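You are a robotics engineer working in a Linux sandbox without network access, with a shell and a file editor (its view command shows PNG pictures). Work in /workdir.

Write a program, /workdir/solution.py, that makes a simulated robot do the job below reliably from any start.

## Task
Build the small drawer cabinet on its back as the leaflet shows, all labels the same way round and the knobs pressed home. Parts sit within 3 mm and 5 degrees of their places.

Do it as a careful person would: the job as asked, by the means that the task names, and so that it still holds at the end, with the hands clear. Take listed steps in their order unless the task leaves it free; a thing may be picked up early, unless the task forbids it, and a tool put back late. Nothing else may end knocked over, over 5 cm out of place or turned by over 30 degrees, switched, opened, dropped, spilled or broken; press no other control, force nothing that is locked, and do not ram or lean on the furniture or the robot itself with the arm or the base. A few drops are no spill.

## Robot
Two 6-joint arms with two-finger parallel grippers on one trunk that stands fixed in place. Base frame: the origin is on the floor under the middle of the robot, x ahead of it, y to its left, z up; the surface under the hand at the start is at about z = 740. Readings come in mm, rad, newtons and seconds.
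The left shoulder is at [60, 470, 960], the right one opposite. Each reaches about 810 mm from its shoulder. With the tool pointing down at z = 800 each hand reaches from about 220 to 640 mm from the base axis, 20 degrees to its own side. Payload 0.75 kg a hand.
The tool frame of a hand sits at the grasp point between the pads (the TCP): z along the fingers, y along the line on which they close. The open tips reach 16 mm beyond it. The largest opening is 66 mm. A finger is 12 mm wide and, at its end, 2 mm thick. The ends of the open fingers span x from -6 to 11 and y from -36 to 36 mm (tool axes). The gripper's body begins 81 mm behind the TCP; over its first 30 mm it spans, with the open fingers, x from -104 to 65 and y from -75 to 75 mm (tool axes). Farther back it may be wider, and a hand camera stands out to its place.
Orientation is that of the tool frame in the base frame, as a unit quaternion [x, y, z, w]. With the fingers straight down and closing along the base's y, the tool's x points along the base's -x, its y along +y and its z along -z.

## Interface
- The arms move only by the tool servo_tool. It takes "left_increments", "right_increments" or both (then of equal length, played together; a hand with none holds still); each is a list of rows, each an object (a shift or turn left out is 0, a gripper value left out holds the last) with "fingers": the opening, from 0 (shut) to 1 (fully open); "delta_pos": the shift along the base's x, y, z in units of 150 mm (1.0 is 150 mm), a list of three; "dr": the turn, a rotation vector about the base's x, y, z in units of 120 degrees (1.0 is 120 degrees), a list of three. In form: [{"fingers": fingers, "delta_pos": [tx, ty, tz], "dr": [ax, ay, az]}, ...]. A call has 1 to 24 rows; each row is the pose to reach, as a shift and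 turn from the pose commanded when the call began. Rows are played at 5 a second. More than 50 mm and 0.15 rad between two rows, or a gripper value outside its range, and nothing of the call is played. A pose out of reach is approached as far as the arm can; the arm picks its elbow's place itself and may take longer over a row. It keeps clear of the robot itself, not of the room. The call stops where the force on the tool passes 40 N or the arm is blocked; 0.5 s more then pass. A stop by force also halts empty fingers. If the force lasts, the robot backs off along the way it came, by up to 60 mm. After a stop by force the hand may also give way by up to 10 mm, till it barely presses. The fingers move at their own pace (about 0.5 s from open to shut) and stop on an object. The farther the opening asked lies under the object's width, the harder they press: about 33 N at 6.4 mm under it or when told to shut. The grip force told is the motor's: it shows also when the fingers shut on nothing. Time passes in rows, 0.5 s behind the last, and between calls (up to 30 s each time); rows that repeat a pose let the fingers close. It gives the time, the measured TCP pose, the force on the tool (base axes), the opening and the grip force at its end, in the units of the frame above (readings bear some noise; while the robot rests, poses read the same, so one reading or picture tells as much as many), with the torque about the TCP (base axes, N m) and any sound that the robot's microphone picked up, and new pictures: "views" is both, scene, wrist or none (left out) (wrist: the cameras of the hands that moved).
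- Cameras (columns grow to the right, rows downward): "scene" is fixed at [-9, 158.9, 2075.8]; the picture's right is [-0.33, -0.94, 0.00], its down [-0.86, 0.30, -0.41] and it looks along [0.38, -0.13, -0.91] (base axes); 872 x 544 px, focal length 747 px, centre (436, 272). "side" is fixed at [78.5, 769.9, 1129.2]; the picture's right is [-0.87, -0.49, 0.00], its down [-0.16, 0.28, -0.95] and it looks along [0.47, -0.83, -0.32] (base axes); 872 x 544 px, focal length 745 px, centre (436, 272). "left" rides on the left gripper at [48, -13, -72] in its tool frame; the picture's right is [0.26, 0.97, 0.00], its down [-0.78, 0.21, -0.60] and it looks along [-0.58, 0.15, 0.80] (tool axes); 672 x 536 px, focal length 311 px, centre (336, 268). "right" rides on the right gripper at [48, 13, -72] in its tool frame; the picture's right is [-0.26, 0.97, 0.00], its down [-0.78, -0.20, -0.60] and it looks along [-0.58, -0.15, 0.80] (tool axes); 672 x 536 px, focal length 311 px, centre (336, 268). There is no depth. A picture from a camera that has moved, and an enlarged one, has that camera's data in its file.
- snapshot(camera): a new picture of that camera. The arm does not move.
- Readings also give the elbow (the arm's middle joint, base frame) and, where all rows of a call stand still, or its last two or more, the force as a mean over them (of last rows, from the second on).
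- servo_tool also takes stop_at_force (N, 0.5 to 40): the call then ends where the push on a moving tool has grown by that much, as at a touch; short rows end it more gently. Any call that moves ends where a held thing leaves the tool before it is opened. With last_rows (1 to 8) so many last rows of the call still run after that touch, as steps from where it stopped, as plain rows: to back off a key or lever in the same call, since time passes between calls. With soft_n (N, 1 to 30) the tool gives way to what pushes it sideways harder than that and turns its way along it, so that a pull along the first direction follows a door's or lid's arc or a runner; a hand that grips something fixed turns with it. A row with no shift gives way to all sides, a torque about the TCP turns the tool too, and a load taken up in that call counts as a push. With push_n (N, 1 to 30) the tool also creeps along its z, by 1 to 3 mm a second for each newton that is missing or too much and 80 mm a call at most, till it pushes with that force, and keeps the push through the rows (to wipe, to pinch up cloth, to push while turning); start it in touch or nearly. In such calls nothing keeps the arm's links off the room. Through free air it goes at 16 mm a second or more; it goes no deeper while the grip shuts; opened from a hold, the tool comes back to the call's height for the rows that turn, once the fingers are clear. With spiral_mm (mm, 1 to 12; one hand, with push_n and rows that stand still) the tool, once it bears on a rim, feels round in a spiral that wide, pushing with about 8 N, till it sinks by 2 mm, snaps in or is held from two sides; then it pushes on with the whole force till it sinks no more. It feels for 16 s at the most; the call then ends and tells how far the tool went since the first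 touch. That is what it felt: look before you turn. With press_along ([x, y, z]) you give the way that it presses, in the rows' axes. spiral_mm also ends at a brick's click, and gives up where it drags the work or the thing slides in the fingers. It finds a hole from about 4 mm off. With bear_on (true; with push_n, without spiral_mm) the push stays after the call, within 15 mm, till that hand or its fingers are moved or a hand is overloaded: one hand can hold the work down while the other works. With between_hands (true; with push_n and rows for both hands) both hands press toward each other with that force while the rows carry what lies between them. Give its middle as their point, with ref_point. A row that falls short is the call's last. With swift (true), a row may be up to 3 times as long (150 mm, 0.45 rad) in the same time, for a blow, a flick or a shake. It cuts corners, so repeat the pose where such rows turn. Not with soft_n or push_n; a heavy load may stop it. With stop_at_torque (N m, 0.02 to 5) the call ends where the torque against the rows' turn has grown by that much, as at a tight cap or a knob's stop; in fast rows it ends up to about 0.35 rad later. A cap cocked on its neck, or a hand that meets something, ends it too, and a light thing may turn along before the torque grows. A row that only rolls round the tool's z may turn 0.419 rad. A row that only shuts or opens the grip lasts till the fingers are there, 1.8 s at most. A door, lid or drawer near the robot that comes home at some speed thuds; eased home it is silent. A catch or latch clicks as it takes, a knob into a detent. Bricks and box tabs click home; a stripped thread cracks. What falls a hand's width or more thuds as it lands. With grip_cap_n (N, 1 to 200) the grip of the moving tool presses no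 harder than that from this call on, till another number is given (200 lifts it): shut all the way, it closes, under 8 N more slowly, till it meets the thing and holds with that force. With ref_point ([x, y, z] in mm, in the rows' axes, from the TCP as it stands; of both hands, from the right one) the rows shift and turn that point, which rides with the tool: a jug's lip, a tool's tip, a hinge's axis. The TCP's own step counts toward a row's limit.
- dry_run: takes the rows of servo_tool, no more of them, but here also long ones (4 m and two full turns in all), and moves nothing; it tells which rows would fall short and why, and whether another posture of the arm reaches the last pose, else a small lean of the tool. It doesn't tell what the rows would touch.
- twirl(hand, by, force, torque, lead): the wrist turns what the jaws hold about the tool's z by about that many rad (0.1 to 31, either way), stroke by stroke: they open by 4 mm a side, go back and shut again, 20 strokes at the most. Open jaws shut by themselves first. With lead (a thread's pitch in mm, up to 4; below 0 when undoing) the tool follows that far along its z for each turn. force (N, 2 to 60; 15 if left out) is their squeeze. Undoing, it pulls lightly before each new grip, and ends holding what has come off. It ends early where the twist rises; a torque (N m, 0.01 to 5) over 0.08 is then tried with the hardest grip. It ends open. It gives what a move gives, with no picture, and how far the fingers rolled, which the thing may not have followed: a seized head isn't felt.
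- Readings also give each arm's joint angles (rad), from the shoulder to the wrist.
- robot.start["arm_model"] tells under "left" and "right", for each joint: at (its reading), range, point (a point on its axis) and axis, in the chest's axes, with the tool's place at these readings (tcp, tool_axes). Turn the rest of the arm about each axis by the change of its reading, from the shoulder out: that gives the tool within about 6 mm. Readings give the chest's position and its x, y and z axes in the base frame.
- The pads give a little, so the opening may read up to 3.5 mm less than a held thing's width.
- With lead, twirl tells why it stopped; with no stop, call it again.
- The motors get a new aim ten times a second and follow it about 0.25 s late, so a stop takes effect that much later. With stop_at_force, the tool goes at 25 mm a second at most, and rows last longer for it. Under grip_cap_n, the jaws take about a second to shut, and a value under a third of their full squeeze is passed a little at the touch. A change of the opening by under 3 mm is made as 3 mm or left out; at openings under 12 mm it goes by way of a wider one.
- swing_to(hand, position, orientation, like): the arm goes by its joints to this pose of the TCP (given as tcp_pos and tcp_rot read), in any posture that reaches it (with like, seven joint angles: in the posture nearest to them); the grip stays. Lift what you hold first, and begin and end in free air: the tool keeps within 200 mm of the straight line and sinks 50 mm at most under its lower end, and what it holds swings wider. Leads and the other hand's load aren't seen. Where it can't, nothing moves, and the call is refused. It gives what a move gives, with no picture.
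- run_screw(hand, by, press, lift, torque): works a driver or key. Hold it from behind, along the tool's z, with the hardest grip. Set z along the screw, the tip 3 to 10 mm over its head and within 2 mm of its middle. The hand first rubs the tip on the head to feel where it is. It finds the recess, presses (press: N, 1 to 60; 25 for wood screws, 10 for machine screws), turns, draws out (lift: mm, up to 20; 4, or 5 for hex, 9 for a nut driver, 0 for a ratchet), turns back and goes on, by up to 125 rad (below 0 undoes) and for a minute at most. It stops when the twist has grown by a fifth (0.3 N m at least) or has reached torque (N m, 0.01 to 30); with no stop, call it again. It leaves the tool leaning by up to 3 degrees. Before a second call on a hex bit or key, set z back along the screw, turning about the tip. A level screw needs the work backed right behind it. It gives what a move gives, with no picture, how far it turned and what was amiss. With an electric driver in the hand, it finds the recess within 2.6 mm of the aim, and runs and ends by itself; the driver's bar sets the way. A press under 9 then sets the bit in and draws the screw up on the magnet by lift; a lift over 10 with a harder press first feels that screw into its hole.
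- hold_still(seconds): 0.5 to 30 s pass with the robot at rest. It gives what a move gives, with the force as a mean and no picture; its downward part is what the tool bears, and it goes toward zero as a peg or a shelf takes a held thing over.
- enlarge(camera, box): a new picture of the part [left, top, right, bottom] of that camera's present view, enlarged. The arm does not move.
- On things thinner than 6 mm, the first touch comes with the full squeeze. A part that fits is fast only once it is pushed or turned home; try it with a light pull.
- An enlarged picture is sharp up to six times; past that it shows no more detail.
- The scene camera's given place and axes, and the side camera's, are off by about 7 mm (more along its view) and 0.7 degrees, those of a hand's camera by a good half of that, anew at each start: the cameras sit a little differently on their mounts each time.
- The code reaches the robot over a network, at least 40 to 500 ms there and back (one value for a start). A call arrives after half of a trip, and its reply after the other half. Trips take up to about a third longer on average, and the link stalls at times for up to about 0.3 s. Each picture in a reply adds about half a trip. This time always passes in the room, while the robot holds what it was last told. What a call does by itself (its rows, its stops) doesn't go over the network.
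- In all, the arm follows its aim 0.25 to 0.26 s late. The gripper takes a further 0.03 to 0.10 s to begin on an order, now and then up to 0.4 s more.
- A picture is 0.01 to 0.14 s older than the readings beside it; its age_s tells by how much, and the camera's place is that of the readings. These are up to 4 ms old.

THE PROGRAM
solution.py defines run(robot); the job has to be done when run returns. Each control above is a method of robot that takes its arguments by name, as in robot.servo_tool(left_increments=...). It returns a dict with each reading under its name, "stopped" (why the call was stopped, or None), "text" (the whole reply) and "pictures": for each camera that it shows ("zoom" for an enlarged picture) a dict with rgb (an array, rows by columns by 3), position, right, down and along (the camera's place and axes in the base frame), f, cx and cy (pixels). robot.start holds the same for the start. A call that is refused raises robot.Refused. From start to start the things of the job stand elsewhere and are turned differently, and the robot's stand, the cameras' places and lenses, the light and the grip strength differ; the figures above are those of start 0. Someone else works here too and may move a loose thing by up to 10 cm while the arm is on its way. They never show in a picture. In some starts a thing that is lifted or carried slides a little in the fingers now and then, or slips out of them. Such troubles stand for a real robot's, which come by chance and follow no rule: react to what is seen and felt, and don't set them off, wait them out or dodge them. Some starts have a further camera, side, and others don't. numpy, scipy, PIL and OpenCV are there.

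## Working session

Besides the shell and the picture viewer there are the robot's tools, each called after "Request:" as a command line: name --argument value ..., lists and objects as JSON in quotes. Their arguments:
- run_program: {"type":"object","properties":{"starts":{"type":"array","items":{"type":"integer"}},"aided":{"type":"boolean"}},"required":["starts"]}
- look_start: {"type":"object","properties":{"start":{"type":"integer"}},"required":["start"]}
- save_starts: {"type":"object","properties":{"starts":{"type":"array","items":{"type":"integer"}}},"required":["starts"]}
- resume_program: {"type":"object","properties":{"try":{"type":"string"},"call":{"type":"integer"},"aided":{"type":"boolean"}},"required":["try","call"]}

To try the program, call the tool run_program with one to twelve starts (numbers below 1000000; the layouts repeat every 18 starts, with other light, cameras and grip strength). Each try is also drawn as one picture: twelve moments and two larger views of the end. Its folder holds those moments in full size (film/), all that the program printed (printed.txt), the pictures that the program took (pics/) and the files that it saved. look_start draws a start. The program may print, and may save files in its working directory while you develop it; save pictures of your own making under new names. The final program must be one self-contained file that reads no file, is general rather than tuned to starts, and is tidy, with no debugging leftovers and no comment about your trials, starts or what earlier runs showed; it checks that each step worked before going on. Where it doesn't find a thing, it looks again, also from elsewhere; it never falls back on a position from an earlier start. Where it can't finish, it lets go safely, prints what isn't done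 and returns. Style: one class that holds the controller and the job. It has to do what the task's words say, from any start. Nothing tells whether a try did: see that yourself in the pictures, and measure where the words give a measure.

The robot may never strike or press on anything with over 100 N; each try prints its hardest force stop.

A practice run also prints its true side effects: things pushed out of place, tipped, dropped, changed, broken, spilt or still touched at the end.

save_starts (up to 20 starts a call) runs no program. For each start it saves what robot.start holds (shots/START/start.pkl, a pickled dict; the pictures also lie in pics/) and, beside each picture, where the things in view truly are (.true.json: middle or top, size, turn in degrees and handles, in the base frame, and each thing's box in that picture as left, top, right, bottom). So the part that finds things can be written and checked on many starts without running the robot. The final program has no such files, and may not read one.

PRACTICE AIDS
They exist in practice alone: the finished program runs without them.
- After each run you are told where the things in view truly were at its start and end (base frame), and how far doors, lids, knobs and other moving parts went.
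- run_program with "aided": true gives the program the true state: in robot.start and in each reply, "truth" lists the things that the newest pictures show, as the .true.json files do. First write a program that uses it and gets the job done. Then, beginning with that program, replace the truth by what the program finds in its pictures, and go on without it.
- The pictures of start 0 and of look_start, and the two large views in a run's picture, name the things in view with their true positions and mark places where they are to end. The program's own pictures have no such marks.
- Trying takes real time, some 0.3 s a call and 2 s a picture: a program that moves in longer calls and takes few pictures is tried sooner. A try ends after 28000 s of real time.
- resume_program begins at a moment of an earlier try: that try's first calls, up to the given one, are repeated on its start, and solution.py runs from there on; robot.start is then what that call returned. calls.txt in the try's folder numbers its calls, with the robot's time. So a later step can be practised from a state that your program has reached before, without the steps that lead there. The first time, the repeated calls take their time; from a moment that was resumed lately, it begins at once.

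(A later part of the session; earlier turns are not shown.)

```bash
cd /workdir && cat p/d_see.py
```

```text
    # ------------------------------------------------------------------------ pictures

    @staticmethod
    def camera_pose(picture):
        axes = np.column_stack([picture["right"], picture["down"], picture["along"]])
        return pose(spin(unspin(axes)), picture["position"])

    @staticmethod
    def lens(picture):
        return np.array([[picture["f"], 0, picture["cx"] - 0.5], [0, picture["f"], picture["cy"] - 0.5], [0, 0, 1]])

    @staticmethod
    def project(lens, camera, points):
        rays = apply(inv(camera), points) @ lens.T
        return rays[..., :2] / np.maximum(rays[..., 2:], 1.0)

    def shoot(self, arm, points=None):
        """A view from the arm's camera, enlarged around these points if any are given."""
        share = 1.0
        if points is not None:
            pixels = np.clip(self.project(arm.lens, arm.tool.local @ arm.mount, points), 0, arm.frame)
            share = max(((np.ptp(pixels, axis=0) + 30) / arm.frame).max(), 0.25)
        if share < 0.85:
            size = arm.frame * share
            corner = np.clip((pixels.min(0) + pixels.max(0) - size) / 2, 0, arm.frame - size)
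            box = np.r_[corner, corner + size].astype(int).tolist()
            picture = self.robot.enlarge(camera=arm.name, box=box)["pictures"]["zoom"]
        else:
            picture = self.robot.snapshot(camera=arm.name)["pictures"][arm.name]
        told = self.inverse(arm, self.camera_pose(picture) @ inv(arm.told_mount))
        arm.q = told + arm.offsets
        arm.tool.local = self.tool_at(arm, arm.q)
        lens = self.lens(picture)
        zoom = lens[0, 0] / arm.lens[0, 0]
        rgb = np.asarray(picture["rgb"], np.uint8)
        arms = [np.delete(self.arm_boxes(arm, arm.q), CAMERA_BOX, 0), self.other_boxes(arm)]
        return self.node(arm.tool.local @ arm.mount, arm=arm, rgb=rgb, lens=lens, zoom=zoom, told=told,
                         hands={a.name: a.tool.local for a in self.arms},
                         smooth=cv2.GaussianBlur(rgb.astype(np.float32), (0, 0), 0.7),
                         screens=grown(np.concatenate(arms), 1.0))

    def look(self, arm, points, azimuths=range(0, 360, 30), elevations=(55, 70, 85), distances=(220, 280),
             cost=None, share=0.8):
        """Takes the hand's camera to where it sees most of these points, and returns its view."""
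        centre = (points.min(0) + points.max(0)) / 2
        azimuth, elevation, distance, roll = grid(azimuths, elevations, distances, range(0, 360, 20))
        cameras = (flat(*centre, azimuth) @ turn(Y, 90 - elevation) @ shift(z=distance)
                   @ turn(X, 180) @ turn(Z, roll) @ turn(X, -19))
        qs = self.angles(arm, cameras @ inv(arm.mount))
        pixels = self.project(arm.lens, cameras, points)
        framed = ((pixels > 12) & (pixels < arm.frame - 12)).all(-1)
        costs = (abs(qs - arm.q) * (1, 1, 1, 0.5, 0.5, 0.25)).sum(1) if cost is None else cost(qs, cameras)
        costs = costs + 3 * (1 - framed.mean(1)) - 0.5 * self.ease(arm, qs)
        options = np.nonzero((self.ease(arm, qs) > 0.05) & (framed.mean(1) >= share))[0]
        options = options[np.argsort(costs[options])]
        solid = [self.world(t) @ t.shape.solid for t in self.things]
        solid.append(self.other_boxes(arm))
        ranked = []
        for some in np.array_split(options, len(options) // 50 + 1):
            if len(ranked) >= 25 or not len(some):
                break
            for k in some[self.clearance(arm, qs[some]) > 20]:
                screens = np.concatenate(solid + [np.delete(self.arm_boxes(arm, qs[k]), CAMERA_BOX, 0)])
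                seen = (framed[k] & ~hidden(at(cameras[k]), points, screens)).mean()
                if seen >= share:
                    ranked.append((costs[k] - 3 * seen, k))
        for _, k in sorted(ranked)[:3]:
            path = self.route(arm, qs[k])
            if path is not None:
                self.travel(arm, qs[k], path)
                return self.shoot(arm)
        return None

    # ------------------------------------------------------------------------ fitting edges

    def edge_samples(self, view, thing, screens, width):
        """Searches the picture across each visible bit of the thing's edges."""
        camera, shape, T = self.world(view), thing.shape, self.world(thing, view)
        shape = knob_outline(at(inv(T) @ camera)) if shape is KNOB else shape
        points = apply(T, shape.points)
        pixels = self.project(view.lens, camera, points)
        keep = np.nonzero(((pixels > 3) & (pixels < np.array(view.rgb.shape[1::-1]) - 4)).all(1))[0]
        keep = keep[~hidden(at(camera), points[keep], screens)]
        if not len(keep):
            return None
        points, pixels = points[keep], pixels[keep]
        along, bright = (self.project(view.lens, camera, points + 0.1 * d[keep] @ T[:3, :3].T) - pixels
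                         for d in (shape.along, shape.bright))
        along /= norm(along)[:, None] + 1e-12
        across = along[:, ::-1] * (1, -1)
        sign = np.sign((bright * across).sum(1))[:, None]
        steps = np.arange(-width - 1, width + 2)
        profile = 0
        for aside in (-1.5, 0, 1.5):
            line = (pixels[:, None] + steps[:, None] * across[:, None] + aside * along[:, None]).astype(np.float32)
            profile = profile + cv2.remap(view.smooth, line, None, cv2.INTER_LINEAR, borderMode=cv2.BORDER_REPLICATE)
        slope = (profile[:, 2:] - profile[:, :-2]) / 6
        slope = np.where(sign != 0, np.maximum(slope.mean(2) * sign, 0), np.sqrt((slope ** 2).mean(2)))
        before, after = np.roll(slope, 1, 1), np.roll(slope, -1, 1)
        peak = (slope >= before) & (slope > after) & (slope > 2.5)
        peak[:, [0, -1]] = False
        place = steps[1:-1] + peak * 0.5 * (before - after) / np.minimum(before - 2 * slope + after, -1e-6)
        index = np.arange(2 * width + 1)
        lower = np.maximum.accumulate(np.where(peak, index, -999), 1)
        upper = np.minimum.accumulate(np.where(peak, index, 999)[:, ::-1], 1)[:, ::-1]
        nearest = np.clip(np.where(index - lower <= upper - index, lower, upper), 0, 2 * width)
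        local = apply(inv(camera), points)
        pull = np.c_[across, -(across * local[:, :2]).sum(1) / local[:, 2]] * view.lens[0, 0] / local[:, 2:]
        return Record(view=view, thing=thing, index=keep, points=points, pull=pull @ camera[:3, :3].T,
                      place=np.take_along_axis(place, nearest, 1),
                      weight=np.take_along_axis(peak * slope / (slope + 10), nearest, 1))

    def fit(self, views, things, free, rounds=NEAR, hiding=None):
        """Moves the free nodes, given with their freedoms, until the things' edges match the views.

        Leaves in each thing the share of its visible edges that match, and returns the information matrix.
        """
        priors = [node.local for node, _ in free]
        sigma = np.concatenate([s for _, s in free])
        stiffness = np.diag(sigma ** -2.0)
        everything = {id(t): t for t in [*(self.things if hiding is None else hiding), *things]}.values()
        for thing in things:
            thing.match, thing.shown = 0.0, 0
        for width, guesses, spread, tolerances in rounds:
            found = []
            for view in views:
                screens = np.concatenate([self.world(t, view) @ t.shape.solid for t in everything] + [view.screens])
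                found += [s for s in (self.edge_samples(view, t, screens, width) for t in things) if s]
            if not found:
                return stiffness
            J = np.vstack([np.hstack([
                (self.rides_on(s.thing, node) - self.rides_on(s.view, node))
                * np.hstack([s.pull @ T[:3, :3], np.cross(s.points - at(T), s.pull) @ T[:3, :3]])
                for node, T in ((n, self.world(n, s.view)) for n, _ in free)]) for s in found])
            place, weight = np.vstack([s.place for s in found]), np.vstack([s.weight for s in found])
            prior = np.concatenate([untwist(inv(node.local) @ p) for (node, _), p in zip(free, priors)])
            x = self.random.normal(size=(guesses, len(sigma))) * sigma * spread * (np.arange(guesses) > 0)[:, None]
            for tolerance in tolerances + (None,):
                moved = x @ J.T
                cell = np.arange(len(J)), np.clip(np.rint(moved).astype(int) + width, 0, 2 * width)
                miss, strength = place[cell] - moved, weight[cell]
                if tolerance:
                    w = strength * np.maximum(0, 1 - (miss / tolerance) ** 2) ** 2 / (tolerance ** 2 / 4 + 0.25)
                    information = np.array([(J.T * row) @ J for row in w]) + stiffness
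                    x = x + np.linalg.solve(information, ((w * miss) @ J + (prior - x) @ stiffness)[..., None])[..., 0]
            agreement = strength * np.maximum(0, 1 - (miss / tolerances[-1]) ** 2)
            best = (agreement.sum(1) - 0.5 * (((x - prior) / sigma) ** 2).sum(1)).argmax()
            for (node, _), six in zip(free, x[best].reshape(-1, 6)):
                node.local = node.local @ twist(six)
        owners = np.concatenate([[id(s.thing)] * len(s.points) for s in found])
        for thing in things:
            hits = agreement[best][owners == id(thing)] > 0.1
            thing.match, thing.shown = hits.sum() / max(len(hits), 1), len(hits)
        return information[best]

    def best_fit(self, views, thing, starts, enough):
        """Fits a thing from one start after the other (pose, freedom, rounds) till it matches well; keeps the best."""
        trials = []
        for thing.local, free, rounds in starts:
            self.fit(views, [thing], [(thing, free)], rounds)
            trials.append((thing.match, thing.local))
            if thing.match > enough:
                break
        thing.match, thing.local = max(trials, key=lambda trial: trial[0])

    # ------------------------------------------------------------------------ searching

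    def veiled(self, view, image, screens):
        """The image with what these boxes cover marked as unknown."""
        height, width = image.shape[:2]
        v, u = grid(np.arange(0, height, 4) + 1.5, np.arange(0, width, 4) + 1.5)
        camera = self.world(view)
        far = apply(camera, 900 * np.c_[u, v, np.ones(len(u))] @ np.linalg.inv(view.lens).T)
        mask = hidden(at(camera), far, screens).reshape(-(-height // 4), -1).repeat(4, 0).repeat(4, 1)
        mask = cv2.dilate(mask[:height, :width].astype(np.uint8), np.ones((5, 5), np.uint8))
        return np.where(mask, np.nan, image).astype(np.float32)

    def brightness(self, view, blur):
        red = cv2.GaussianBlur(view.smooth[..., 0], (0, 0), blur * view.zoom)
        return self.veiled(view, 2.5 * np.log(red + 10), view.screens)

    @staticmethod
    def hues(view):
        red, green, blue = np.log(np.moveaxis(view.smooth, -1, 0) + 5)
        return np.dstack([red - green, blue - green, green])

    def tinted(self, views, name, things=(), blur=1.0):
        """For each view, where it shows this colour (0 to 1). What the robot or these things cover is unknown."""
        images = []
        for view in views:
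            hues = self.hues(view) - view.arm.table_hue
            inside = [(np.minimum(hues - bounds[::2], bounds[1::2] - hues) / (0.06, 0.06, 0.15)).min(-1)
                      for bounds in np.array(TINTS[name], np.float32)]
            image = cv2.GaussianBlur(np.clip(np.max(inside, 0) + 0.5, 0, 1), (0, 0), blur)
            covers = [self.world(t, view) @ t.shape.hull for t in things]
            images.append(self.veiled(view, image, np.concatenate([view.screens] + covers)))
        return images

    def share(self, views, images, points):
        """For each point, the images' mean value, drawn toward zero where few views show it."""
        poses, origin = pose(place=points), np.zeros((1, 3))
        values = np.array([self.lookup(view, image, poses, origin)[:, 0] for view, image in zip(views, images)])
        return np.nansum(values, 0) / (np.isfinite(values).sum(0) + 0.5)

    def lookup(self, view, image, poses, points):
        """The image's values where the points of each pose appear."""
        if len(poses) > 8000:
            return np.vstack([self.lookup(view, image, poses[k:k + 8000], points) for k in range(0, len(poses), 8000)])
        cameras = (view.lens @ (inv(self.world(view)) @ poses)[:, :3]).astype(np.float32)
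        rays = (cameras.reshape(-1, 4) @ np.c_[points, np.ones(len(points))].T.astype(np.float32))
        rays = rays.reshape(len(poses), 3, -1)
        depth = np.maximum(rays[:, 2], 1)
        return cv2.remap(image, rays[:, 0] / depth, rays[:, 1] / depth, cv2.INTER_NEAREST, borderValue=np.nan)

    def contrast(self, views, images, poses, pairs):
        """For each pose, how much brighter the first point of each pair is than the second (-1 to 1)."""
        total = np.zeros(len(poses))
        for view, image in zip(views, images):
            values = self.lookup(view, image, poses, pairs.reshape(-1, 3))
            total += np.nansum(np.clip(values[:, ::2] - values[:, 1::2], -1, 1), 1)
        return total / len(pairs) / len(views)

    def climb(self, score, T, sigma, rounds=7, count=200):
        """Improves a pose by random steps that shrink."""
        for k in range(rounds):
            steps = self.random.normal(size=(count, 6)) * sigma * 0.7 ** k
            steps[0] = 0
            values = score(T @ twist(steps))
            T = T @ twist(steps[values.argmax()])
        return T, values.max()

    def peaks(self, score, poses, sigma, wanted, **options):
        """The best few distinct poses, improved, with their scores, best first."""
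        values, found = score(poses), []
        for _ in range(wanted):
            best = poses[values.argmax()]
            values[(norm(at(poses) - at(best)) < 25) & (norm((poses - best)[:, :3, 0]) < 0.4)] = -np.inf
            found.append(self.climb(score, best, sigma, **options))
        return sorted(found, key=lambda f: -f[1])
```

```bash
cd /workdir && cat p/e_find.py
```

```text
    # ------------------------------------------------------------------------ calibration

    def search_board(self, view):
        """Poses at which the board may lie in this view, best first."""
        pairs = [((x, s * 92, 12), (x, s * 107, 12)) for x in range(-80, 81, 16) for s in (-1, 1)]
        for y, s in zip(*grid(range(-80, 81, 20), (-1, 1))):
            pairs += [((s * 106, y, 12), (s * 119, y, 12)), ((s * 84, y, 12), (s * GROOVE_X, y, 12))]
        pairs, images = np.array(pairs, float), [self.brightness(view, 2.5)]
        x, y, angle = grid(range(250, 680, 8), range(-280, 220, 8), range(0, 180, 6))
        found = self.peaks(lambda poses: self.contrast([view], images, poses, pairs),
                           flat(x, y, TABLE, angle), freedom(6, 0.04, 8), 4)
        return [T for T, _ in found]

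    @staticmethod
    def weights(information):
        spread = 0.25 * np.linalg.inv(information) + np.diag(freedom(0.3, 0.0012) ** 2)
        return np.linalg.inv(np.linalg.cholesky(spread))

    def sight_fingertips(self, arm, views):
        """Measures the camera's pose against the open fingers, the only things that stay dark in all views."""
        view = self.node(arm.mount, lens=arm.lens, rgb=views[0].rgb, screens=NO_BOXES,
                         smooth=np.percentile([v.smooth for v in views], 80, axis=0).astype(np.float32))
        tips = self.node(np.eye(4), shape=FINGERTIPS)
        information = self.fit([view], [tips], [(view, freedom(4, 0.008, 8))], WIDE)
        if tips.match > 0.6:
            arm.tips_sighting = Record(seen=view.local, weights=self.weights(information))
            if self.solve_calibration() is None:
                arm.tips_sighting = None

    def sight_board(self, arm, view, guesses):
        """Measures the camera's pose against the board, as one more fact for the calibration."""
        kept, camera = self.board.local, view.local
        self.best_fit([view], self.board, [(T, freedom(12, 0.04), WIDE) for T in guesses], 0.85)
        information = self.fit([view], [self.board], [(view, freedom(8, 0.03))], FINE)
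        T, seen = self.board.local, inv(self.board.local) @ view.local
        self.board.local, view.local = kept, camera
        if self.board.match < 0.65 or self.board.shown < 150:
            return False
        if not self.sightings:
            self.board.local = flat(*at(T)[:2], TABLE, heading(T[:3, 0]))
        elif T[:3, 0] @ kept[:3, 0] < 0:
            seen = turn(Z, 180) @ seen
        self.sightings.append(Record(arm=arm, told=view.told, seen=seen, weights=self.weights(information)))
        if self.solve_calibration() is None:
            self.sightings.pop()
            return False
        return True

    def solve_calibration(self):
        """Finds each arm's joint offsets, camera mount and base, and the board, from all sightings."""
        sigma = np.tile(np.r_[OFFSET_SPREAD, freedom(2.5, 0.005, 5), freedom(2, 0.004, 3, 0.006)], 2)
        board = self.board.local

        def unpack(x, arm):
            offsets, mount, base = (x[3:] * sigma).reshape(2, 3, 6)[int(arm is self.right)]
            about = pose(place=arm.shoulder)
            return offsets, arm.told_mount @ twist(mount), about @ twist(base) @ inv(about)

        def misfit(x):
            out = [x[3:]]
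            for arm in self.arms:
                own = [s for s in self.sightings if s.arm is arm]
                if own:
                    offsets, mount, base = unpack(x, arm)
                    cameras = base @ self.forward(arm, np.array([s.told for s in own]) + offsets) @ mount
                    seen = board @ flat(x[0], x[1], 0, x[2]) @ np.array([s.seen for s in own])
                    out += [s.weights @ e for s, e in zip(own, untwist(inv(seen) @ cameras))]
                    if arm.tips_sighting:
                        out.append(arm.tips_sighting.weights @ untwist(inv(arm.tips_sighting.seen) @ mount))
            return np.concatenate(out)

        x = least_squares(misfit, np.zeros(39), max_nfev=30).x
        if abs(misfit(x)).max() > 6:
            return None
        self.board.local = board @ flat(x[0], x[1], 0, x[2])
        for arm in self.arms:
            told, aim = arm.q - arm.offsets, arm.aim - arm.offsets
            arm.offsets, arm.mount, arm.base = unpack(x, arm)
            arm.q, arm.aim = told + arm.offsets, aim + arm.offsets
            arm.tool.local = self.tool_at(arm, arm.q)
        return misfit(x)

    def calibrate(self):
        """The arms are degrees off their readings: each looks at the board from many postures."""
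        self.board = self.board or self.add_thing("board", BOARD, flat(450, -40, TABLE, 0))
        self.sightings, self.album = [], []
        self.solve_calibration()
        for arm in self.arms:
            self.park(self.other(arm))
            tried, seen = [], 0
            while seen < 8 and len(tried) < 16:
                points = apply(self.board.local @ shift(z=1), BOARD.points[::8])
                if tried:
                    def cost(qs, cameras):
                        return -3 * norm((qs[:, None] - np.array(tried)) * (2, 1.5, 1, 1, 1, 0.5)).min(1)
                    view = self.look(arm, points, elevations=(45, 60, 75, 88), distances=(220, 270, 330),
                                     cost=cost, share=0.6)
                else:
                    view = self.look(arm, points, elevations=(65, 75), distances=(330,), share=0.6)
                tried.append(arm.q)
                if view and (seen and self.sight_board(arm, view, [self.board.local])
                             or self.sight_board(arm, view, self.search_board(view))):
                    seen += 1
                    self.album.append(view)
            if seen < 5:
                raise Setback(f"the {arm.name} camera does not find the board")
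            self.sight_fingertips(arm, [view for view in self.album if view.arm is arm])
        for view in self.album:
            q = view.told + view.arm.offsets
            view.local = self.tool_at(view.arm, q) @ view.arm.mount
            own = np.delete(self.arm_boxes(view.arm, q, FULL_OPENING), CAMERA_BOX, 0)
            view.screens[:len(own)] = grown(own, 1.0)
        for arm in self.arms:
            self.learn_table_colour(arm, [view for view in self.album if view.arm is arm])
        return True

    # ------------------------------------------------------------------------ finding things

    def look_round(self, arm, spots, views, extent=(90, 90, 50)):
        """Adds views of these patches of the table, each from a place not used yet."""
        self.park(self.other(arm))
        for x, y in spots:
            centre = np.array([x, y, self.floor(np.array([(x, y, 0)]))[0] + extent[2]])

            def cost(qs, cameras):
                near = sum(np.maximum(1 - norm(at(cameras) - at(view.local)) / 130, 0) for view in views)
                ways = (at(cameras) - centre) / norm(at(cameras) - centre)[:, None]
                return 0.3 * abs(qs - arm.q).sum(1) + 3 * near - 2 * ways[:, 2]
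            patch = centre + np.transpose(grid((-1, 0, 1), (-1, 0, 1), 0)) * extent
            view = self.look(arm, patch, elevations=(50, 62, 75, 88), distances=(260, 310), cost=cost, share=0.65)
            views += [view] if view else []
        return views

    def find_rack(self, views):
        """Finds the rack by the bright top edges of its panels, and tells the panels apart by their marks."""
        pairs = [((x, y, 98), (x, y + s * 11, 98)) for x, y, s in zip(*grid(range(-80, 81, 20), RACK_SLOTS, (-1, 1)))]
        pairs += [((s * 83, y, 98), (s * 103, y, 98)) for y in RACK_SLOTS for s in (-1, 1)] * 2
        pairs, images = np.array(pairs, float), [self.brightness(view, 2.0) for view in views]
        x, y, angle = grid(range(330, 620, 12), range(80, 420, 5), range(-40, 41, 4))
        found = self.peaks(lambda poses: self.contrast(views, images, poses, pairs),
                           flat(x, y, TABLE, angle), freedom(4, 0.03, 4, 0.001), 3)
        images, wanted = [self.brightness(view, 0.3) for view in views], [SIDE] * 2 + [PLAIN] * 3 + [SLOTTED, UPRIGHT]
        for T, _ in found:
            rack = self.node(T)
            slots = [self.node(shift(y=y, z=RACK_FLOOR), rack, shape=PLAIN) for y in RACK_SLOTS]
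            self.fit(views, slots, [(rack, freedom(8, 0.02, 3, 0.005))] + [(v, freedom(1, 0.003)) for v in views[1:]])
            table = []
            for slot in slots:
                options = {}
                for shape, angle in (PLAIN, 0), (SLOTTED, 0), (UPRIGHT, 0), (SIDE, 0), (SIDE, 180):
                    panel = self.node(self.world(slot) @ turn(Z, angle), shape=shape)
                    self.fit(views, [panel], [(panel, np.array([3, 0.7, 0.7, 0.01, 0.002, 0.005]))],
                             hiding=self.things + [s for s in slots if s is not slot])
                    panel.score = 2 * panel.match + self.contrast(views, images, panel.local[None], shape.marks)[0]
                    options.setdefault(shape.kind, []).append(panel)
                table.append([max(options[shape.kind], key=lambda p: p.score) for shape in wanted])
            rows, columns = linear_sum_assignment([[-panel.score for panel in row] for row in table])
            panels = [table[r][c] for r, c in zip(rows, columns)]
            if min(panel.match for panel in panels) > 0.6:
                self.rack = self.add_thing("rack", RACK, rack.local)
                for panel in panels:
                    self.add_thing(panel.shape.kind, panel.shape, panel.local)
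                return True
        return False

    def learn_table_colour(self, arm, views):
        """Round the board, the table is the least red of what the camera sees."""
        around = apply(self.board.local, BOARD.points[:200] * (1.12, 1.12, 0))
        hues = np.concatenate([self.lookup(view, self.hues(view), np.eye(4)[None], around)[0]
                               [~hidden(at(view.local), around, view.screens)] for view in views])
        hues = hues[np.isfinite(hues).all(1) & hues.any(1)]
        arm.table_hue = np.median(hues[hues[:, 0] < np.percentile(hues[:, 0], 15) + 0.1], 0)

    @staticmethod
    def rim_pairs(half_x, half_y, inset, outset):
        """Pairs of points just inside and outside the edges of a level rectangle."""
        pairs = []
        for (along, a), (across, b) in ((X, half_x), (Y, half_y)), ((Y, half_y), (X, half_x)):
            for k, s in zip(*grid(np.linspace(-a, a, 4 * int(a ** 0.35) + 3)[1::2], (-1, 1))):
                pairs.append((k * along + s * max(b - inset, 0) * across, k * along + s * (b + outset) * across))
        return np.array(pairs)

    def try_drawer(self, shape, T, views, paint, table, others):
        """Fits a drawer to the views from this pose on, and scores how well its edges and colours agree."""
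        trial = self.node(T, shape=shape, score=0.0)
        self.fit(views, [trial], [(trial, freedom(4, 0.04))], hiding=others)
        hits = shown = 0
        for view, painted, bare in zip(views, paint, table):
            own = self.node(trial.local, shape=shape)
            self.fit([view], [own], [(own, freedom(1.5, 0.005))], FINE, others)
            hits, shown = hits + own.match * own.shown, shown + own.shown
            for points, image in (shape.painted, 2 * painted - 1), (shape.bare, -painted - bare):
                seen = ~hidden(at(view.local), apply(own.local, points), own.local @ shape.solid)
                trial.score += 2 * np.nansum(self.lookup(view, image, own.local[None], points)[0, seen])
        trial.match, trial.shown, trial.score = hits / max(shown, 1), shown, trial.score + hits - 0.55 * shown
        return trial

    def drawer_tops(self, size, height):
        """Where a face of this size may be on top of a drawer this high: ranges of z, x and y, and its tilts."""
        x0, x1, y0, y1 = LOOSE_AREA
        x, y = np.arange(x0, x1, 5.0), np.arange(y0, y1, 5.0)
        regions = [(TABLE + height + np.array([0, TRAY_TOP]), x, y, np.eye(4)[None])]
        if len(self.done) >= len(CARCASS):
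            way, lean = grid(range(0, 360, 45), (20, 40, 60) if min(size) > 3 else ())
            x, y = at(self.board.local)[:2, None] + np.arange(-140, 141, 5.0)
            regions.append((TABLE + CARCASS_TOP + np.linspace(0, height, 9), x, y,
                            np.concatenate([np.eye(4)[None], turn(Z, way) @ turn(Y, lean) @ turn(Z, -way)])))
        return regions

    def off_leaflet(self, points):
        """Which points lie neither on the leaflet, which shows drawers too, nor behind it."""
        leaflet = self.named("leaflet")
        behind, aside, _ = apply(inv(leaflet.local if leaflet else shift(1000)), points).T
        return (behind < -15) | (abs(aside) > 260)

    def find_drawer(self, shape, colour, views):
        """Finds the face of the coloured front that is on top, then the way of lying that agrees best."""
        a, others, found = shape.size[0] / 2, self.things, []
        paint, table = (self.tinted(views, name, self.loose("drawer", "rack")) for name in (colour, "table"))
        drawers = [t for t in others if t.shape.kind == "drawer"]
        taken = np.concatenate([ROBOT_BODY] + [self.world(t) @ t.shape.hull for t in drawers])
        for size, height, faces in [((a, 23.5), 88, [shift(z=88)]),
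                                    ((a, 3), 47, [shift(0, s * 23.5, 85) @ turn(X, -90 * s) for s in (-1, 1)]),
                                    ((3, 23.5), 2 * a, [shift(s * a, 0, 85) @ turn(Y, 90 * s) for s in (-1, 1)])]:
            faces, pairs = [face @ turn(Z, angle) for face in faces for angle in (0, 180)], self.rim_pairs(*size, 5, 9)
            for zs, xs, ys, tilts in self.drawer_tops(size, height):
                z, x, y = grid(zs, xs, ys)
                votes = self.share(views, paint, np.c_[x, y, z]) * self.off_leaflet(np.c_[x, y, z])
                best = np.argsort(-cv2.blur(votes.reshape(-1, len(ys)), (5, 5)), None)[:max(800 // len(tilts), 80)]
                poses = shift(x, y, z)[best, None, None] @ tilts[:, None] @ turn(Z, np.arange(0, 180, 10))
                peaks = self.peaks(lambda some: self.contrast(views, paint, some, pairs), poses.reshape(-1, 4, 4),
                                   freedom(7, 0.06, 4), 3)
                found += [(score, T, faces) for T, score in peaks
                          if gap(T @ shift(z=-3) @ SPECK[None], taken)[0] > 0 and self.off_leaflet(at(T))[0]]
        found.sort(key=lambda f: -f[0])
        trials = [(self.try_drawer(shape, T @ inv(face), views, paint, table, others), face, faces)
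                  for score, T, faces in found[:5] for face in faces if score >= 0.55 * found[0][0]]
        if not trials:
            return None
        best, face, faces = max(trials, key=lambda t: t[0].score)
        best, second, *_ = sorted((self.try_drawer(shape, best.local @ face @ inv(f), views, paint, table, others)
                                   for f in faces), key=lambda t: -t.score)
        best.lead = best.score - second.score
        return best

    def find_tray(self, views):
        images = self.tinted(views, "tray", self.things, 2.0)
        pairs = self.rim_pairs(150, 125, 8, 10) + TRAY_TOP * Z
        x, y, angle = grid(range(360, 620, 10), range(-440, -200, 10), range(-15, 16, 5))
        (T, _), = self.peaks(lambda poses: self.contrast(views, images, poses, pairs), flat(x, y, TABLE, angle),
                             freedom(6, 0.03, 0.01, 1e-5), 1)
        tray = self.node(T, shape=TRAY)
        self.fit(views, [tray], [(tray, freedom(5, 0.02, 0.5, 0.001))])
        return tray

    def find_leaflet(self, views):
        images = self.tinted(views, "paper", self.things, 2.0)
        pairs = [((0, y, 8), (0, y, -10)) for y in range(-200, 201, 25)]
        pairs += [((0, s * 202, z), (0, s * 222, z)) for z in range(10, 200, 20) for s in (-1, 1)]
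        pairs = apply(turn(Y, 30), np.reshape(pairs, (-1, 3)))
        x, y, angle = grid(range(520, 800, 8), range(-160, 200, 10), range(-24, 25, 4))
        (T, _), = self.peaks(lambda poses: self.contrast(views, images, poses, pairs.reshape(-1, 2, 3)),
                             flat(x, y, TABLE, angle), freedom(6, 0.03, 0.01, 1e-5), 1)
        leaflet = self.node(T @ turn(Y, 30), shape=LEAFLET)
        self.fit(views, [leaflet], [(leaflet, freedom(4, 0.01))])
        return leaflet

    def find_table_edge(self, views):
        """The x of the table's front edge."""
        xs, ys = np.arange(130.0, 400, 4), np.arange(-300.0, 300, 20)
        images = self.tinted(views, "table", self.things)
        shares = self.share(views, images, np.transpose(grid(xs, ys, TABLE))).reshape(len(xs), -1).mean(1)
        return xs[np.convolve(shares, np.repeat([1, -1], 5), "valid").argmax() + 5] - 2

    def floor(self, places):
        """The height of what a thing would rest on at these places."""
        heights = np.full(len(places), TABLE)
        for thing, top in (self.tray, TRAY_TOP), (self.board, CARCASS_TOP if self.done else BOARD_TOP):
            if thing:
                heights[(abs(apply(inv(thing.local), places)[:, :2]) < thing.shape.size[:2] / 2).all(1)] = TABLE + top
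        return heights

    def paleness(self, view, knob=None):
        """An image in which bare wood stands out from what it lies on; known things but this knob are veiled."""
        hues = self.hues(view) - view.arm.table_hue
        others = [t for t in self.things if t.shape is not TRAY and t is not knob]
        covers = np.concatenate([view.screens] + [self.world(t, view) @ t.shape.hull for t in others])
        image = self.veiled(view, hues[..., 2] + 2 * np.minimum(hues[..., 0], 0.3), covers)
        if len(self.done) < len(CARCASS + CELLS):
            return image
        on_fronts = np.isnan(self.veiled(view, hues[..., 0], self.board.local @ FRONTS))
        return np.where(on_fronts, self.tinted([view], "knob", [t for t in others if t.shape is KNOB])[0], image)

    def knob_likeness(self, view, image, centre):
        """A function that tells for poses near this place how well a knob's outline agrees with the image, or None."""
        across, eye = np.transpose(grid(np.arange(-21, 22, 1.2), np.arange(-21, 22, 1.2))), at(view.local)
        across = across[norm(across) < 21]
        points = centre + across @ np.linalg.svd((centre - eye)[None])[2][1:]
        values = self.lookup(view, image, np.eye(4)[None], points)[0]
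        shown = np.isfinite(values)
        if shown[norm(across) < 12].mean() < 0.9 or shown.mean() < 0.65:
            return None
        rays, values = points[shown] - eye, values[shown] - values[shown].mean()
        low, high, radius = KNOB_SLICES.T.astype(np.float32)[..., None, None]

        def likeness(poses):
            x, y, z = np.moveaxis(apply(inv(poses), eye), -1, 0).astype(np.float32)
            a, b, c = np.moveaxis(rays @ poses[:, :3, :3], -1, 0).astype(np.float32)
            level = a * a + b * b + 1e-3
            nearest = z - c * (x * a + y * b) / level
            beyond = np.maximum(np.maximum(low - nearest, nearest - high), 0)
            away = np.sqrt((x * b - y * a) ** 2 / level + beyond ** 2 * (level / (c * c + 1e-3)))
            mask = np.clip((radius - away)[4 * int(tilt(poses[0]) < 8):].max(0) / 1.2 + 0.5, 0, 1)
            return mask @ values / (norm(mask - mask.mean(1, keepdims=True)) * np.hypot(norm(values), 2.5) + 1e-6)
        return likeness

    def fit_knob(self, views, images, T):
        """Slides and swivels a knob to fit the view that shows it best. Tells its pose, and its mean likeness."""
        standing, centre = tilt(T) < 8, apply(T, 16 * Z)[0]
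        rest, ways, fits = shift(*-centre) @ T, np.array([at(view.local) - centre for view in views]), []
        x, y, angle = grid(range(-6, 7, 3), range(-6, 7, 3), [0] if standing else range(0, 360, 30))
        for k in np.argsort(norm(ways) ** 4 / ways[:, 2] ** 3):
            likeness = len(fits) < 3 and self.knob_likeness(views[k], images[k], centre)
            if likeness:
                guesses = fits[0][0] @ shift(x, y)[angle == 0] if fits else shift(*centre) @ flat(x, y, 0, angle)
                free, wanted = freedom(2, 0 if standing else 0.2, 0, 0), 1 if standing or fits else 2
                fits.append(self.peaks(lambda poses: likeness(poses @ rest), guesses, free, wanted, count=40)[0])
        if not fits:
            return T, 0.0
        return fits[0][0] @ rest, sum(score for _, score in fits) / (len(fits) + 0.1 * (len(views) > len(fits) == 1))

    def knob_rests(self, views, centre):
        """The ways in which a knob may rest near this place, flat or propped on an edge, likeliest first."""
        tests = [test for test in (self.knob_likeness(view, self.paleness(view), centre) for view in views) if test]
        x, y, angle = grid(range(-9, 10, 3), range(-9, 10, 3), range(0, 360, 30))
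        found = []
        for floor, rest in product(np.unique(self.floor(centre + CUBE * 6)) if tests else [], KNOB_RESTS):
            guesses = flat(centre[0] + x, centre[1] + y, floor, angle)
            T, likeness = self.peaks(lambda poses: np.mean([test(poses @ rest) for test in tests], 0), guesses,
                                     freedom(2, 0.2, 0, 0), 2, count=40)[0]
            found.append((likeness, T @ rest, floor))
        return [(T, floor) for _, T, floor in sorted(found, key=lambda f: -f[0])]

    def examine_knob(self, T):
        """Takes close-ups of where a knob seems to lie. Adds the knob, and tells so, if its outline is there."""
        centre, best = apply(T, 18 * Z)[0], Record(match=0.6, floor=None)
        views, close_ups = self.views_of(self.right, centre + (CUBE + 2 * Z) * (22, 22, 3), 3,
                                         elevations=(50, 65, 80), distances=(170, 210, 260))
        for T, floor in self.knob_rests(views, centre)[:5]:
            knob = self.node(T, shape=KNOB, floor=floor)
            for view in close_ups:
                view.local = np.eye(4)
                self.fit([view], [knob], [(view, freedom(2.5, 0.003))], WIDE)
            free = [(knob, freedom(1, 0.12))] + [(view, freedom(1.5, 0.003)) for view in close_ups]
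            self.fit(close_ups, [knob], free, NEAR * 2)
            best = knob if knob.match > best.match else best
            if best.match > 0.85:
                break
        if best.floor:
            x, y, _ = apply(best.local, 18 * Z)[0]
            rest = knob_resting(tilt(best.local)) if tilt(best.local) > 80 else KNOB_LYING
            self.add_thing("knob", KNOB, flat(x, y, best.floor, heading(best.local[:3, 2])) @ rest)
        return bool(best.floor)

    def find_standing_knobs(self, views):
        """Poses of the knobs that stand in the tray's holes, or loosely in the drawers'."""
        images = [self.paleness(view) for view in views]
        homes = [place.ways[0].home for place in self.unfilled(HOLES) if not self.unfilled(CELLS)]
        holes = list(apply(self.tray.local, TRAY_HOLES - 6 * Z)) + [at(self.board.local @ home) for home in homes]
        found = [self.fit_knob(views, images, shift(*hole)) for hole in holes]
        return [T for (T, likeness), hole in zip(found, holes)
                if likeness > 0.5 and (hole[2] < TABLE + 50 or likeness > 0.7 and norm(at(T) - hole) < 2.5)]

    def find_lying_knobs(self, views):
        """Poses at which knobs seem to lie, likeliest first."""
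        images = [self.paleness(view) for view in views]
        places = np.transpose(grid(np.arange(*LOOSE_AREA[:2], 4.0), np.arange(*LOOSE_AREA[2:], 4.0), 0))
        places[:, 2] = self.floor(places) + 8
        ways, votes, shown = apply(turn(Z, np.arange(0, 360, 45)), X)[:, 0], 0, 0
        for view, image in zip(views, images):
            values = self.lookup(view, image, pose(place=places), np.vstack([3 * ways[::2], 21 * ways]))
            rise = values[:, :4].min(1) - np.sort(np.nan_to_num(values[:, 4:], nan=0), 1)[:, -3]
            votes, shown = votes + np.clip(np.nan_to_num(rise), 0, 0.6), shown + np.isfinite(rise)
        votes, found = votes / (shown + 0.7), []
        while len(found) < 8 and votes.max() > 0.15:
            place = places[votes.argmax()]
            found.append(self.fit_knob(views, images, shift(*place - 8 * Z) @ KNOB_LYING))
            votes[norm(places[:, :2] - place[:2]) < 28] = 0
        return [T for T, likeness in sorted(found, key=lambda f: -f[1]) if likeness > 0.55]
```

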